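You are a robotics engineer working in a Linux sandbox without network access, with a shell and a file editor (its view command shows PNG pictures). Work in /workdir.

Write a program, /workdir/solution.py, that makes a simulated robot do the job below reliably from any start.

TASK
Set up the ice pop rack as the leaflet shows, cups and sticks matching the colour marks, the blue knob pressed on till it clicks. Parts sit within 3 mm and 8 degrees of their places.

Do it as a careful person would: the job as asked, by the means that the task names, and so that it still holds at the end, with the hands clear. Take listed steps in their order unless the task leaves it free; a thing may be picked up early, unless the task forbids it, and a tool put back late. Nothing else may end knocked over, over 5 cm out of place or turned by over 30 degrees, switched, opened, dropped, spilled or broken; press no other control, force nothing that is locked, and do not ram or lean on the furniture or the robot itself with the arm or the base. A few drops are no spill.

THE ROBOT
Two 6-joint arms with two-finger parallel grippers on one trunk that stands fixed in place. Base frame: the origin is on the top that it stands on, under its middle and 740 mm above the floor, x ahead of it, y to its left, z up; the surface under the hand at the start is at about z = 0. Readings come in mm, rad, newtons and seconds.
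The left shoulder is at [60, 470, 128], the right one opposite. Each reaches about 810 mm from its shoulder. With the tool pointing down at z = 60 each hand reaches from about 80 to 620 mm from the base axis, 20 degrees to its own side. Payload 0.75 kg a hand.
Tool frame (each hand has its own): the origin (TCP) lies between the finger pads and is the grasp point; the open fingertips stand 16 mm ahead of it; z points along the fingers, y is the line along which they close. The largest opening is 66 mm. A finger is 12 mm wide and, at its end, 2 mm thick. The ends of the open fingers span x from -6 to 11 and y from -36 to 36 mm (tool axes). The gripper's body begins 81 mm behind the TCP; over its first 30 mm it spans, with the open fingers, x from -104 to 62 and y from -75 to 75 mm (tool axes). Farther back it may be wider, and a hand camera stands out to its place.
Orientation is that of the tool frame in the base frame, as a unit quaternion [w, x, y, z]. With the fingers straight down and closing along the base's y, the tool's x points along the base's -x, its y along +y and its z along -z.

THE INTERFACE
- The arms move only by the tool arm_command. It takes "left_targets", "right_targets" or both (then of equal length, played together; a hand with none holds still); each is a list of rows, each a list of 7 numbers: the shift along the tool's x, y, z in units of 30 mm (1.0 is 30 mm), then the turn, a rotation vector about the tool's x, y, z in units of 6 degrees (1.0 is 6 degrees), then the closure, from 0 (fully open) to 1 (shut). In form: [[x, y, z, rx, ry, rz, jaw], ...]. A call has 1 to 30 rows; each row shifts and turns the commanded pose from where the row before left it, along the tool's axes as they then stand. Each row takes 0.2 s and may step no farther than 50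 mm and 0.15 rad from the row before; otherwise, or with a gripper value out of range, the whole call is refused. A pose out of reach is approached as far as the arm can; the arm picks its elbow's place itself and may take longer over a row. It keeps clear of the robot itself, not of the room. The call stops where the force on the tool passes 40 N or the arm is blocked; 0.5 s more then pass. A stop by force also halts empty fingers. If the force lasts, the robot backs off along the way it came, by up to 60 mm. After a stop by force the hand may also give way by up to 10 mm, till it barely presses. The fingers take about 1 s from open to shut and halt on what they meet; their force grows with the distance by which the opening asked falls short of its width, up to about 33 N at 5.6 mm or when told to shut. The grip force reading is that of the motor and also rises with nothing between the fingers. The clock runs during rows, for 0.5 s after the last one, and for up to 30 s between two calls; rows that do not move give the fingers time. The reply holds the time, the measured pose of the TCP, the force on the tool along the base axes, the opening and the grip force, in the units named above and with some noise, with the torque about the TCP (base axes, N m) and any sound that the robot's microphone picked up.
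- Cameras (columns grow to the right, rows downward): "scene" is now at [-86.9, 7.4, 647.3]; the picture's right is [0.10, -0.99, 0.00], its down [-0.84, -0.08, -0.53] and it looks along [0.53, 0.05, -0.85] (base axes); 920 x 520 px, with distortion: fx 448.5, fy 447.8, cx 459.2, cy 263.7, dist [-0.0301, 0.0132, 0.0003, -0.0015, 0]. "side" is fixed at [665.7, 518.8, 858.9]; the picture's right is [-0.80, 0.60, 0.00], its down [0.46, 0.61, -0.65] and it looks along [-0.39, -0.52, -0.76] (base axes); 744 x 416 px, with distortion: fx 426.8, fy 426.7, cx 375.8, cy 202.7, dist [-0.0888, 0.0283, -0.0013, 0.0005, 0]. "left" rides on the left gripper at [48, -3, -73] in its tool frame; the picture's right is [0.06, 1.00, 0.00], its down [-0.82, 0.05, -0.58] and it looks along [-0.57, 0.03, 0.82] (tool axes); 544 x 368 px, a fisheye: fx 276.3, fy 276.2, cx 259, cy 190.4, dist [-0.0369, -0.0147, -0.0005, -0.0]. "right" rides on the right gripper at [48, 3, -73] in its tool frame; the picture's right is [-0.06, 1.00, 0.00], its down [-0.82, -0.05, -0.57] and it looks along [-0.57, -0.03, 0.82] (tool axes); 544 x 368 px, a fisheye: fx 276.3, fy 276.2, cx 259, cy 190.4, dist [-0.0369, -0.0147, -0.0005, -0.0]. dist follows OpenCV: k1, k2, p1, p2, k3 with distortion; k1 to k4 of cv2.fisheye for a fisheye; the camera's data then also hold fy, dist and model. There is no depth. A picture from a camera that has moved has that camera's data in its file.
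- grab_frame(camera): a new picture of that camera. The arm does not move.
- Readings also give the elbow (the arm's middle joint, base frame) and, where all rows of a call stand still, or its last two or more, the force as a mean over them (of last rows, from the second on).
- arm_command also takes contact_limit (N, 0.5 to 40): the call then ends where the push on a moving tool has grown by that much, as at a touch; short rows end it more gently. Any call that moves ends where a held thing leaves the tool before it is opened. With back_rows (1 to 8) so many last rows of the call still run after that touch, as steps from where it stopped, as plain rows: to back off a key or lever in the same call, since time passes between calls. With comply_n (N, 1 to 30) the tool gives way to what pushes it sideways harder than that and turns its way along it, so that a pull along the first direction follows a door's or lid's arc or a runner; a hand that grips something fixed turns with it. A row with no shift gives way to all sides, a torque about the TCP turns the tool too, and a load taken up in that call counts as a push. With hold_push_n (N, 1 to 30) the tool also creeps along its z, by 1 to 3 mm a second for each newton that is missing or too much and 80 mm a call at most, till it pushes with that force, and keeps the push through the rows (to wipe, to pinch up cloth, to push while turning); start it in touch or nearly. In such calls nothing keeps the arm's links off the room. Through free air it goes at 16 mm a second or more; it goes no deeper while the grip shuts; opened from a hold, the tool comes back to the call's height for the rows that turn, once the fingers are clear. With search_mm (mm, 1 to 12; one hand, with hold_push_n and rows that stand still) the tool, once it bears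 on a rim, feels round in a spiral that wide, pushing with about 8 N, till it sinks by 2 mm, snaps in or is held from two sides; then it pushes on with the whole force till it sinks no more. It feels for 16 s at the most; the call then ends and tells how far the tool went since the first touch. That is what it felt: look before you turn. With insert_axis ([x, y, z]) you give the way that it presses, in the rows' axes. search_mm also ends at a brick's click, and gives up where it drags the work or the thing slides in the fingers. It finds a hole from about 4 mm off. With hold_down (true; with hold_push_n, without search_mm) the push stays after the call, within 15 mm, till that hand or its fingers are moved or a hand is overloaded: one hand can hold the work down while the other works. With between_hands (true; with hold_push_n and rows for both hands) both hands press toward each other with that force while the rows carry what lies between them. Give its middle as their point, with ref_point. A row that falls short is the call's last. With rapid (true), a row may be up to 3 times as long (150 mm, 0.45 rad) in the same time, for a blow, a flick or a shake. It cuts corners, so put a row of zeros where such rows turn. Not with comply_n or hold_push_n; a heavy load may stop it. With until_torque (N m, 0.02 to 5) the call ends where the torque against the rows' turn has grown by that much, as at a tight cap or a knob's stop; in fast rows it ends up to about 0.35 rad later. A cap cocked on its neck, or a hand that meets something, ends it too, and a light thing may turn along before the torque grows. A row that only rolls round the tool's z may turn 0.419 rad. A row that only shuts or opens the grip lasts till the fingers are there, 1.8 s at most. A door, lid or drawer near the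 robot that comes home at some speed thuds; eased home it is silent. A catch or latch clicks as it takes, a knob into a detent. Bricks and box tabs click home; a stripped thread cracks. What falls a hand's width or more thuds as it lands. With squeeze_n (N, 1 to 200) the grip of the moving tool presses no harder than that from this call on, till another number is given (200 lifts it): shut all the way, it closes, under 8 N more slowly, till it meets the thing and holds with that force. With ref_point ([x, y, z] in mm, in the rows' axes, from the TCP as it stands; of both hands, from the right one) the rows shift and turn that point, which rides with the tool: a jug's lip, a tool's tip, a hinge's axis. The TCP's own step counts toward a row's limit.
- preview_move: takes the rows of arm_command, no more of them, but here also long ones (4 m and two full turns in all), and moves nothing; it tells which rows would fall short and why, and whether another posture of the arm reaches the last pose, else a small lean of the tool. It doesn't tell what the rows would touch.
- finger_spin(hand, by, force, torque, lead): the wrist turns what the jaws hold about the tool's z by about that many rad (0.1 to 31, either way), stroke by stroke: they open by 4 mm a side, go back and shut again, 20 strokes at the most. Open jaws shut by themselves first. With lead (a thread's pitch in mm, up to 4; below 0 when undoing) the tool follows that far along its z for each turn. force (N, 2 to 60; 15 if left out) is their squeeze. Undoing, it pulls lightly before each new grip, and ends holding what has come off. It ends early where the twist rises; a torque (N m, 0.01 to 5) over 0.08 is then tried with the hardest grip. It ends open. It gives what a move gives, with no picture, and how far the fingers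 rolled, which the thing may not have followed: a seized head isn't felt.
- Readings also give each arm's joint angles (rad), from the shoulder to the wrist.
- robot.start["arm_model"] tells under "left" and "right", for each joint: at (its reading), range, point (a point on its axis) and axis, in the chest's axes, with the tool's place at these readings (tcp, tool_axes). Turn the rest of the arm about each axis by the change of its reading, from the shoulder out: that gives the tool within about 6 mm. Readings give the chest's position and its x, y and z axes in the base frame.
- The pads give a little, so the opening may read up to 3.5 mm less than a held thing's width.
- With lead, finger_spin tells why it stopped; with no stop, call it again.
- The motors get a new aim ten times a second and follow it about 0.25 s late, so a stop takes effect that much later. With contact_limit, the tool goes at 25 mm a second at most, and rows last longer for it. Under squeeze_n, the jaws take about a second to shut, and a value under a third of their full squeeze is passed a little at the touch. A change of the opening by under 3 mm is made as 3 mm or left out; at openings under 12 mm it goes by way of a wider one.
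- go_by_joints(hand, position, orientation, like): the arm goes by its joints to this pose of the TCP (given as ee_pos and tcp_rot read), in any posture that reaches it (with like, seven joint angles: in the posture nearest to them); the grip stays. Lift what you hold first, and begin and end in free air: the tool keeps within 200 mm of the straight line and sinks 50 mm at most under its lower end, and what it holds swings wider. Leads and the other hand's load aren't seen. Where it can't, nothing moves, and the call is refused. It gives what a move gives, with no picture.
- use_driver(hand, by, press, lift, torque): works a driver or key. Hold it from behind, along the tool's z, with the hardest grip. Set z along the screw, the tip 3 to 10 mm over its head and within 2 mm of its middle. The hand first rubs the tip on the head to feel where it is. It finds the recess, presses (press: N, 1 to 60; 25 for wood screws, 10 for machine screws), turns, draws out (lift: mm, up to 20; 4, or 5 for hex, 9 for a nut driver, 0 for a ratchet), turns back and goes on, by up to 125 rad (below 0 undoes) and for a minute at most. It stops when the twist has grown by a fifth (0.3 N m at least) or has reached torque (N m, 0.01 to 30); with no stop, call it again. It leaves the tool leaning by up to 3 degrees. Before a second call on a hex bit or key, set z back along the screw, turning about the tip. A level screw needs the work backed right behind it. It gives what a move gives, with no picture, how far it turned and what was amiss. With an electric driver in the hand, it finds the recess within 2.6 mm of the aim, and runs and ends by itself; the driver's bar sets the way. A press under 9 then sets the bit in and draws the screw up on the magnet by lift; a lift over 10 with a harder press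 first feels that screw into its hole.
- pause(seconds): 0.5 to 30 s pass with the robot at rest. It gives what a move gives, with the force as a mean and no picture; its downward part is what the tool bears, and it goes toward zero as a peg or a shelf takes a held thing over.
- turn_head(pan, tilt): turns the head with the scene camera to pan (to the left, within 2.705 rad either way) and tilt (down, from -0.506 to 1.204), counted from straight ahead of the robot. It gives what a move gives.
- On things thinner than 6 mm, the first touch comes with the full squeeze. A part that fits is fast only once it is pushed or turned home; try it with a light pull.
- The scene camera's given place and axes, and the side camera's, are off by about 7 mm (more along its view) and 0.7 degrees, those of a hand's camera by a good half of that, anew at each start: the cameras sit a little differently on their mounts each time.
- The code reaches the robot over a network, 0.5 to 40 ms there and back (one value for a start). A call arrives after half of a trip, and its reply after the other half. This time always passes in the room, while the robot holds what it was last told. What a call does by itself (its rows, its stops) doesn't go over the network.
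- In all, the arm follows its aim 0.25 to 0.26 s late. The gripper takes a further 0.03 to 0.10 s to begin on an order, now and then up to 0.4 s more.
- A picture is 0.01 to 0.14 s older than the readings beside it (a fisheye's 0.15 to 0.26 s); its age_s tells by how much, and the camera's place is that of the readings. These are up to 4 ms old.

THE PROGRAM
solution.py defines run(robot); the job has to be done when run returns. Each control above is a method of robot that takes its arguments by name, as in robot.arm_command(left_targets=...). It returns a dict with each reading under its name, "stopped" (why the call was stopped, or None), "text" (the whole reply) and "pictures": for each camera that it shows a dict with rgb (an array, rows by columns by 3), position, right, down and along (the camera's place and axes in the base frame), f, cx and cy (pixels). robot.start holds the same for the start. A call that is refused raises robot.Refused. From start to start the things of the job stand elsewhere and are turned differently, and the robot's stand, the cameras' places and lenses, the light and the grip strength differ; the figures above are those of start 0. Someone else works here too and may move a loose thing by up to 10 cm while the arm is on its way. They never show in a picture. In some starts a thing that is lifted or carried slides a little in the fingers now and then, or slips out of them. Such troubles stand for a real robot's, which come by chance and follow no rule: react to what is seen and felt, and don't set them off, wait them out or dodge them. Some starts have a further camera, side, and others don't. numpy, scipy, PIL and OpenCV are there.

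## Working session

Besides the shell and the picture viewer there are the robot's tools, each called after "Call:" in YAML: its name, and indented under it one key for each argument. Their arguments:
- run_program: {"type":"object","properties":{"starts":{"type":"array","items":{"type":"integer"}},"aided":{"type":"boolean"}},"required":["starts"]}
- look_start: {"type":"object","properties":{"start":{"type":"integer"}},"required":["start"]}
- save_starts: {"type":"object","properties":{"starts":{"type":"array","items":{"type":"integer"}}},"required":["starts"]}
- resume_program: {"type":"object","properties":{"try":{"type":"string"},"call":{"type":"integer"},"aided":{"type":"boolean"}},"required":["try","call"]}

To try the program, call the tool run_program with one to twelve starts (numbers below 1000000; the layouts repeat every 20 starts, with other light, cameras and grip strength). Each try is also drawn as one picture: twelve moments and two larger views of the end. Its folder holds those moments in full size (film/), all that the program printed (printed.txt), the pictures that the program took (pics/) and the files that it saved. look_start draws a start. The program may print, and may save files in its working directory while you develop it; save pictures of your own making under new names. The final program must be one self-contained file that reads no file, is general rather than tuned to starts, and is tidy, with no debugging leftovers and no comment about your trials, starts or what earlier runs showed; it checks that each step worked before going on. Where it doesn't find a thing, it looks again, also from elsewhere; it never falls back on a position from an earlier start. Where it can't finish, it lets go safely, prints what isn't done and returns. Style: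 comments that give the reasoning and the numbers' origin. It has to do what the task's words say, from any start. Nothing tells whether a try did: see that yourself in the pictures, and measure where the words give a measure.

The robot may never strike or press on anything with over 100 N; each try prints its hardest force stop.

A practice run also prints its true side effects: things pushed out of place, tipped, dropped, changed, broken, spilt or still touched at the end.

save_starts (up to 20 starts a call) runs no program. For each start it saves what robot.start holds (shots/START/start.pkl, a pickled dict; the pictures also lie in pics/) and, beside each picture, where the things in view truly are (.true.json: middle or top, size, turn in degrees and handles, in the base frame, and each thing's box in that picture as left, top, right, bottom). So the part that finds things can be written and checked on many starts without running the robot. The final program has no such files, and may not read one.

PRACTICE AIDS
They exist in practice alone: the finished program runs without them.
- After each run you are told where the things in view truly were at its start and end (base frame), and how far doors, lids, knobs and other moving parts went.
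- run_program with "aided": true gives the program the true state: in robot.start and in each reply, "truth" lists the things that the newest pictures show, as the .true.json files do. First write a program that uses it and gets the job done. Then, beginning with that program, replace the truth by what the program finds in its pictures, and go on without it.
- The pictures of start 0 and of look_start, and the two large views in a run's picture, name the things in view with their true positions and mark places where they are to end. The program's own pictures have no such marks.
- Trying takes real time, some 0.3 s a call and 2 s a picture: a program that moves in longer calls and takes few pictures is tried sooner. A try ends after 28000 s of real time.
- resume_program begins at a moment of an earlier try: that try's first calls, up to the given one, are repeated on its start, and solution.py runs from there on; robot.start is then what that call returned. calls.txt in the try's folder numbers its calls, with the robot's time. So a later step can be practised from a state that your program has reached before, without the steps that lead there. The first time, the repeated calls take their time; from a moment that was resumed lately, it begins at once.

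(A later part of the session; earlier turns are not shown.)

View /tmp/b.png

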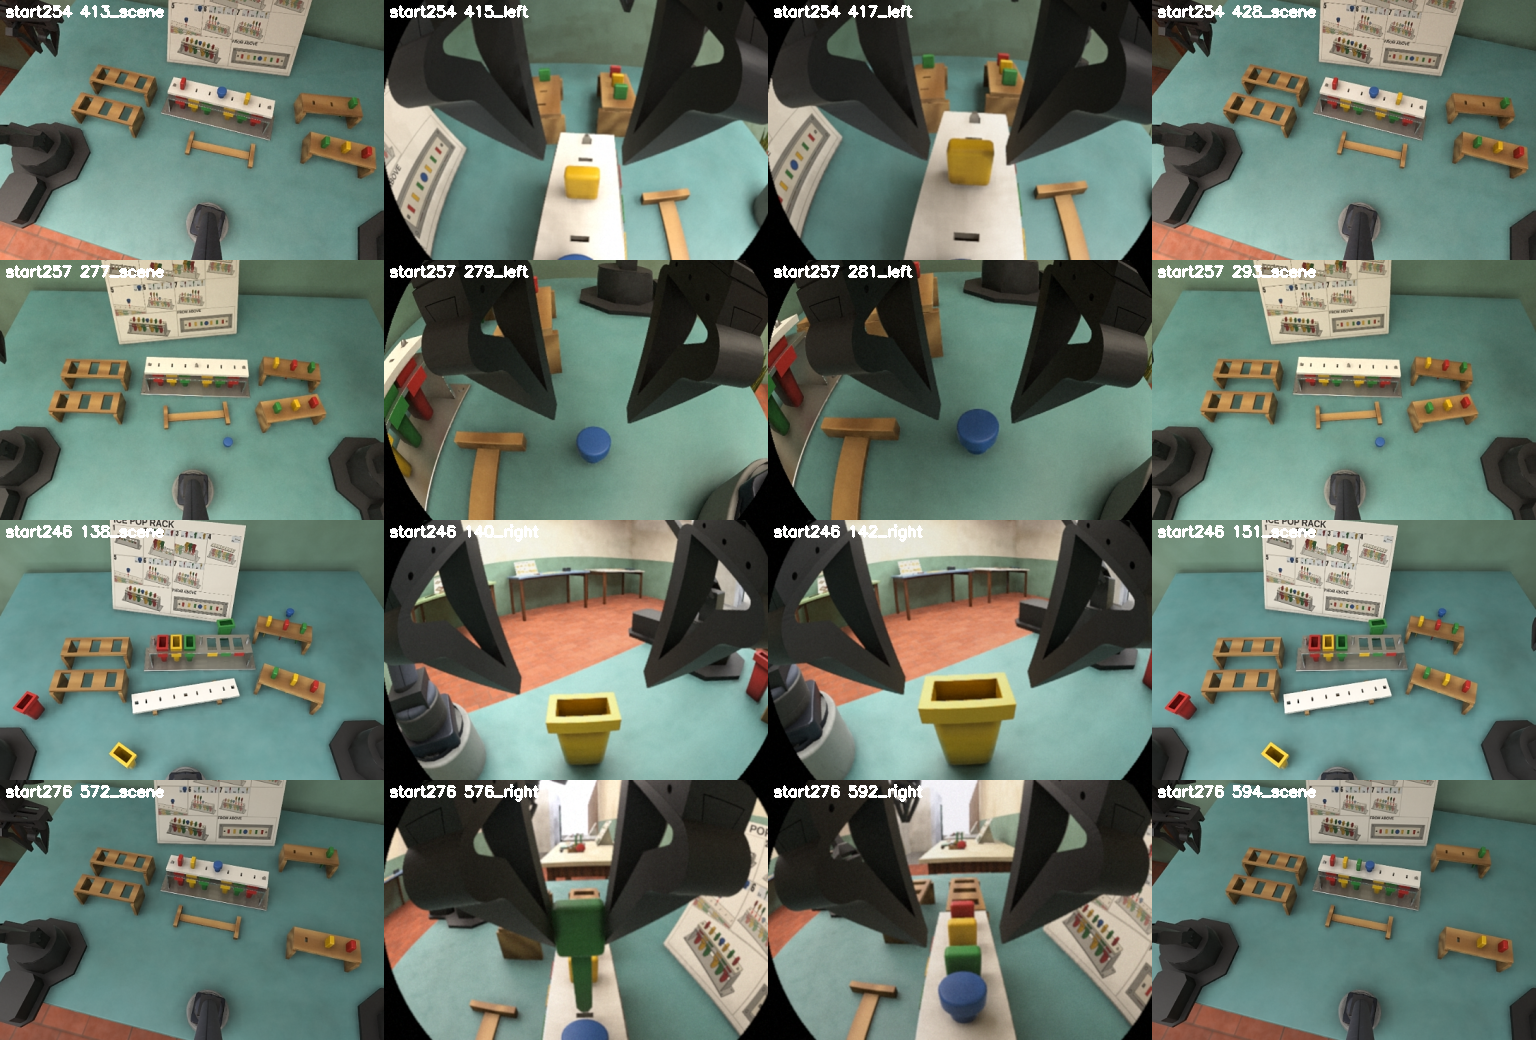

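View /tmp/a.png

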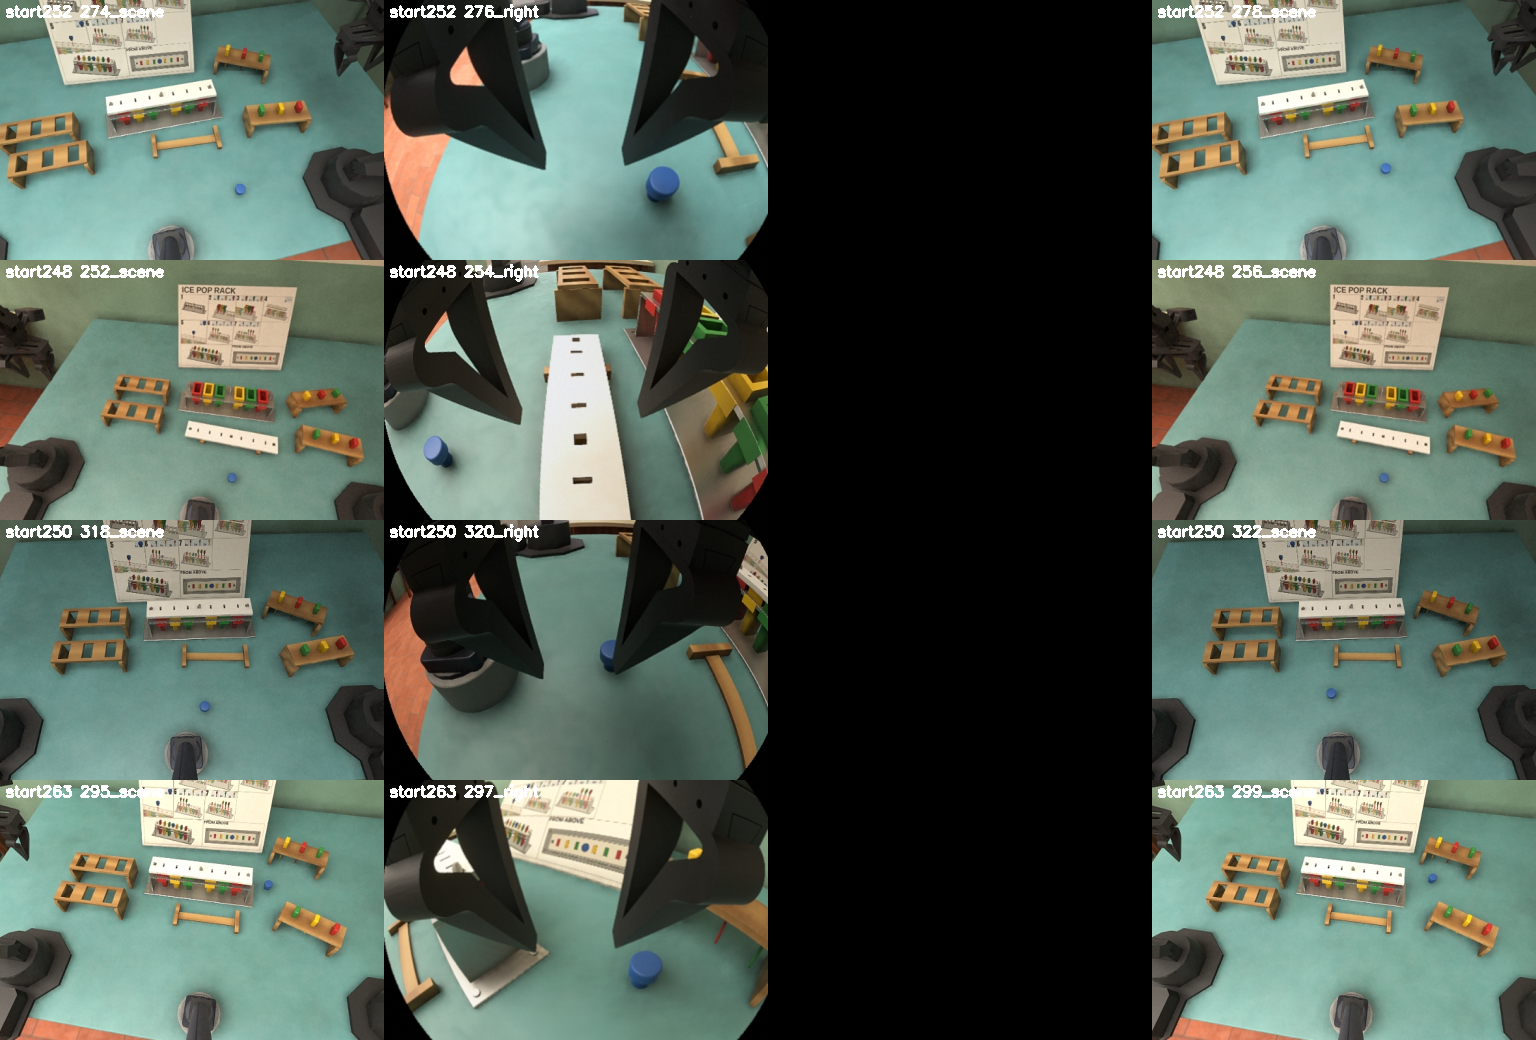

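```bash
cd /workdir && for s in "046_start254 417" "046_start257 281" "047_start246 142"; do set -- $s; echo "== $1"; ls runs/$1/pics/*.png | sed 's/.*\///' | sort -n | awk -F_ -v n=$2 '$1+0<=n && $1+0>0{c++} END{print c}' > /tmp/c; k=$(cat /tmp/c); awk -v k=$k '/grab_frame/{g++} g>=k-1 && g<=k {printf "%s:%.1f%s ", $1, $2-t, ($4=="grab_frame"?"G":"")} {t=$2}' runs/$1/calls.txt; echo; done; sed -n 60,232p src/60_arm.py
```

```text
== 046_start254
378:0.0G 379:2.1 380:0.0G 381:1.2 382:1.1 383:1.2 384:1.1 385:1.1 386:1.1 387:1.1 388:1.1 389:1.5 390:4.6 
== 046_start257
245:0.0G 246:1.6 247:0.0G 248:1.3 249:1.1 250:1.1 251:1.2 252:1.1 253:1.1 254:1.1 255:1.2 256:1.5 257:6.0 
== 047_start246
117:0.0G 118:1.9 119:0.0G 120:1.2 121:1.1 122:1.1 123:1.2 124:1.5 125:6.1 
        self.drift = np.zeros(3)       # how far off its place this hand's camera has lately seen the rack
        self.clicked = False
        self.read(robot.start)
        self.aim, self.adrift = self.angles, True

    def read(self, reply):
        self.reply = reply
        self.angles, self.opening = joints_read(self.hand, reply), reply[self.hand + "_width"]
        self.lift = reply[self.hand + "_contact_force"][2]
        # The knob snaps as it locks, and pops if it is pulled off again.
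        heard = str(reply.get("heard"))
        self.clicked = (self.clicked or "snap" in heard or "click" in heard) and "pop" not in heard

    @property
    def q(self):
        return self.angles + self.offsets

    @property
    def tool(self):
        return tool_at(self.hand, self.q)

    def bodies(self, q=None, opening=None):
        q = self.q if q is None else q
        own = arm_bodies(self.hand, q, self.opening if opening is None else opening)
        return own + ([(self.load.kind.hull, own[0][1] @ self.grip)] if self.load else [])

    def send(self, aims, **options):
        """Give the motors these aims, a row for each, or more where one would be too long.
        Gives whether the rows ran to their end."""
        chain = [self.aim]
        for aim in aims:
            far, turn = gap(tool_at(self.hand, chain[-1]), tool_at(self.hand, aim))
            chain += list(np.linspace(chain[-1], aim, 2 + int(max(far / 45, turn / 0.135)))[1:])
        poses = [tool_at(self.hand, aim) for aim in chain]
        rows = [[*(as_nudge(inv(a) @ b) / ROW_UNITS).tolist(), self.jaw] for a, b in zip(poses, poses[1:])]
        for first in range(0, len(rows), 30):
            self.read(self.robot.arm_command(**{self.hand + "_targets": rows[first:first + 30]}, **options))
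            stopped = self.reply["stopped"] or "out of reach" in self.reply["text"]
            self.aim = chain[min(first + 30, len(rows))]
            if stopped:
                note("stop", stopped)  #D
                self.aim, self.adrift = self.angles, True
            if self.load and self.opening < self.width - 6:
                raise Slipped
            if stopped:
                return False
        return True

    def anchor(self):
        """Rows are steps from the last aim, which a stop leaves unsure; this gives the arm an outright one."""
        if self.adrift:
            T = tool_at(self.hand, self.aim)
            turn = np.roll(Rotation.from_matrix(T[:3, :3]).as_quat(), 1)
            with contextlib.suppress(self.robot.Refused):
                self.read(self.robot.go_by_joints(hand=self.hand, position=T[:3, 3].tolist(), orientation=turn.tolist(),
                                                  like=list(self.reply[self.hand + "_joint angles"])))
                self.adrift = False

    def aim_for(self, q, way, held):
        """The aim that takes each joint to q going that way. One with no way keeps its aim, and friction holds it."""
        return np.where(way != 0, q - self.offsets + self.lag.lead(q, way), held)

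    def follow(self, path):
        """Take the joints through a list of true angles."""
        self.anchor()
        path = np.vstack([self.q, path])
        ways = np.sign(np.diff(path, axis=0)) * (np.abs(path - path[0]).max(0) > Lag.SCATTER / 3)
        aims = [self.aim]
        for q, way in zip(path, [ways[0], *ways]):
            aims.append(self.aim_for(q, way, aims[-1]))
        done = self.send(aims[1:] + aims[-1:])
        if done:
            self.lag.learn(self.q, ways[-1], self.aim - self.angles)
        return done

    def glide(self, T, stride=15.0):
        """Move the tool straight to T, by `stride` mm a row, unless a joint would meet its end or whip round."""
        far, turn = gap(self.tool, T)
        shares = np.linspace(0, 1, 2 + int(max(far / stride, turn / 0.06)))[1:]
        path = [joints_for(self.hand, between(self.tool, T, s)) for s in shares]
        smooth = min(map(leeway, path)) > -0.04 and np.abs(np.diff([self.q, *path], axis=0)).max() < 0.35
        return smooth and self.follow(path)

    def feel(self, T, stride, push=7.0):
        """Move the tool straight to T, `stride` mm a call, or till it is held back. Gives whether it got there."""
        start, far = self.tool, gap(self.tool, T)[0]
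        way = unit(T[:3, 3] - start[:3, 3])

        def track(s):
            return joints_for(self.hand, shifted(between(start, T, min(s / far, 1)), max(s - far, 0) * way))

        return self.grope(track, way, far, stride, push)

    def dip(self, by):
        """Like feel, but by the shoulder alone, and with the first 9 mm in one go. Friction keeps the other joints
        where they are, so the tool strays by half a mm, not by three; and its arc is nearly upright, since the work
        lies about as high as the shoulder. It gives up early, since pressing beside a seat jogs the seated parts."""
        start = self.q
        return self.grope(lambda s: swung(self.hand, start, -s), -UP, by, 4, 7, trail=7, along=5)

    def grope(self, track, way, far, stride, push, trail=9.0, along=0.0):
        """Follow track(mm) -> angles till the tool has gone `far` along `way`, bears `push` N more, trails or strays.
        The robot's own stop at a touch is of no use here: each joint that turns round changes the force read by
        up to 25 N. Only its upward part stays steady on the way down, at 4 to 10 N."""
        self.anchor()
        start, q, got, calm = self.tool[:3, 3], self.q, 0.0, 10.0
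        # A joint that is to stay is aimed at the middle of its friction's band, where it is safest from jolts.
        held = self.angles + self.lag.lead(q, np.zeros(6))
        while got < far - 0.5:
            along += np.clip(far - got, 1, stride)
            goal = track(along)
            ways = np.sign(goal - q) * (np.abs(goal - q) > Lag.SCATTER / 5)
            if not self.send([self.aim_for(q + share * (goal - q), ways, held) for share in (0.3, 0.7, 1)]):
                return False
            q, held = np.where(ways != 0, goal, q), self.aim
            got, calm = (self.tool[:3, 3] - start) @ way, min(calm, max(self.lift, 4))
            note("feel", along, got, far, self.tool[:3, 3] - start, self.reply[self.hand + "_contact_force"])  #D
            if along > got + trail or self.lift > calm + push or norm(self.tool[:3, 3] - start - got * way) > 15:
                break
        return got >= far - 0.5

    def trim(self, T, point, tolerance, tries=4):
        """Bring a point of the tool and the tool's turn to T, within tolerances along and about the base axes.
        Each joint that moves adds its own scatter, so only those move that are worth it."""
        for _ in range(tries):
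            error = miss(self.tool, T, point) / tolerance
            if np.abs(error).max() < 1:
                return True
            J = jacobian(self.hand, self.q, point) / np.array(tolerance)[:, None]
            options = []
            for used in itertools.product((0, 1), repeat=6):
                step = np.linalg.lstsq(J * used, error, rcond=None)[0] * used
                options.append((norm(J @ step - error) ** 2 + norm(J * used * Lag.SCATTER) ** 2 / 2, step))
            step = min(options, key=lambda o: o[0])[1]
            if not step.any() or leeway(self.q + step) < -0.04 or not self.follow([self.q + step]):
                break
        return np.abs(miss(self.tool, T, point) / tolerance).max() < 1

    def close_in(self, T):
        """Bring the open fingers from about 20 mm back to a grasp at T. Gives whether they got there."""
        self.trim(backed_off(T, 20), PAD, (1.5, 1.5, 4, 0.03, 0.03, 0.03))
        if gap(self.tool, backed_off(T, 20))[0] < 8:
            self.feel(T, 7)
        note("at grasp", miss(self.tool, T, PAD) * [1, 1, 1, 57, 57, 57])  #D
        return norm(miss(self.tool, T, PAD)[:3]) < 5 and self.trim(T, PAD, (2.5, 2.5, 1.5, 0.05, 0.05, 0.05))

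    def bend(self, q):
        """How far the aims have to lead for the fingertips to push down by a newton. Each joint is a spring of its own,
        so an aim that is merely lower would push outward nearly as hard as down."""
        return -jacobian(self.hand, q, PAD)[2] / 1000 / STIFFNESS

    def wipe(self, by, force):
        """Move the fingertips sideways while they push down."""
        path = [joints_for(self.hand, shifted(self.tool, s * by)) for s in np.linspace(0, 1, 2 + int(norm(by) / 6))]
        ways = np.sign(np.gradient(path, axis=0))
        self.send([self.aim_for(q, way, self.aim) + force * self.bend(q) for q, way in zip(path, ways)])

    def press(self, limit):
        """Push straight down till something clicks or the force read passes `limit`, and ease off again."""
        aim, bend = self.aim, self.bend(self.q)
        for force in range(8, 70, 4):
            if self.clicked or self.lift > limit:
                break
            if not self.send([aim + force * bend]):
                return
            note("press", force, self.tool[:3, 3], self.reply[self.hand + "_contact_force"], self.reply[self.hand + "_torque"], (self.aim - self.angles) * 1000)  #D
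        self.send([aim])

    def set_jaws(self, opening):
        self.jaw = float(1 - min(opening, WIDEST) / WIDEST)
        self.send([self.aim])
```

```bash
cd /workdir && awk '$1>=390 && $1<=412 {printf "%s:%.1f%s ", $1, $2-t, ($4=="grab_frame"?"G":"")} {t=$2}' runs/046_start254/calls.txt; echo; awk '$1>=125 && $1<=146 {printf "%s:%.1f%s ", $1, $2-t, ($4=="grab_frame"?"G":"")} {t=$2}' runs/047_start246/calls.txt; echo
echo "re-anchorings after call 3 (follow any stop or slip):"; awk '$1>3 && /go_by/' runs/046*/calls.txt runs/047*/calls.txt | wc -l
cmp solution.py dev/final_d.py && cmp solution.py runs/047_start278/solution.py && cmp solution.py runs/046_start243/solution.py && echo "solution.py is the version tried"
grep -n -E "^import|^from" solution.py; grep -n -E "open\(|pickle|imread|imwrite|truth|#D|np\.load|np\.save" solution.py; grep -n -i -E "(#|\"\"\").*\b(trial|trials|run [0-9]|starts? [0-9]|earlier|practice|debug|layout)" solution.py; sed -n 1,14p solution.py; python -m py_compile solution.py && echo compiles; rm -rf __pycache__
```

```text
390:4.6 391:0.0G 392:5.2 393:0.0G 394:2.0 395:0.0G 396:1.3 397:1.1 398:1.1 399:1.1 400:0.9 401:2.5 402:3.3 403:0.1G 404:1.2 405:1.1 406:0.0G 407:1.2 408:1.2 409:1.1 410:0.0G 411:1.2 412:1.1 
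125:6.1 126:0.0G 127:7.6 128:0.0G 129:1.9 130:0.0G 131:1.2 132:1.1 133:1.1 134:1.2 135:1.6 136:1.7 137:6.0 138:0.0G 139:1.5 140:1.1 141:1.1 142:1.1 143:1.2 144:1.1 145:0.0G 146:1.3 
re-anchorings after call 3 (follow any stop or slip):
0
solution.py is the version tried
2:import collections
3:import contextlib
4:import functools
5:import itertools
7:import cv2
8:import numpy as np
9:from numpy.linalg import norm
10:from scipy.optimize import least_squares
11:from scipy.spatial import ConvexHull
12:from scipy.spatial.transform import Rotation
"""Set up the ice pop rack."""
import collections
import contextlib
import functools
import itertools

import cv2
import numpy as np
from numpy.linalg import norm
from scipy.optimize import least_squares
from scipy.spatial import ConvexHull
from scipy.spatial.transform import Rotation

# ---------------------------------------------------------------- geometry
compiles
```

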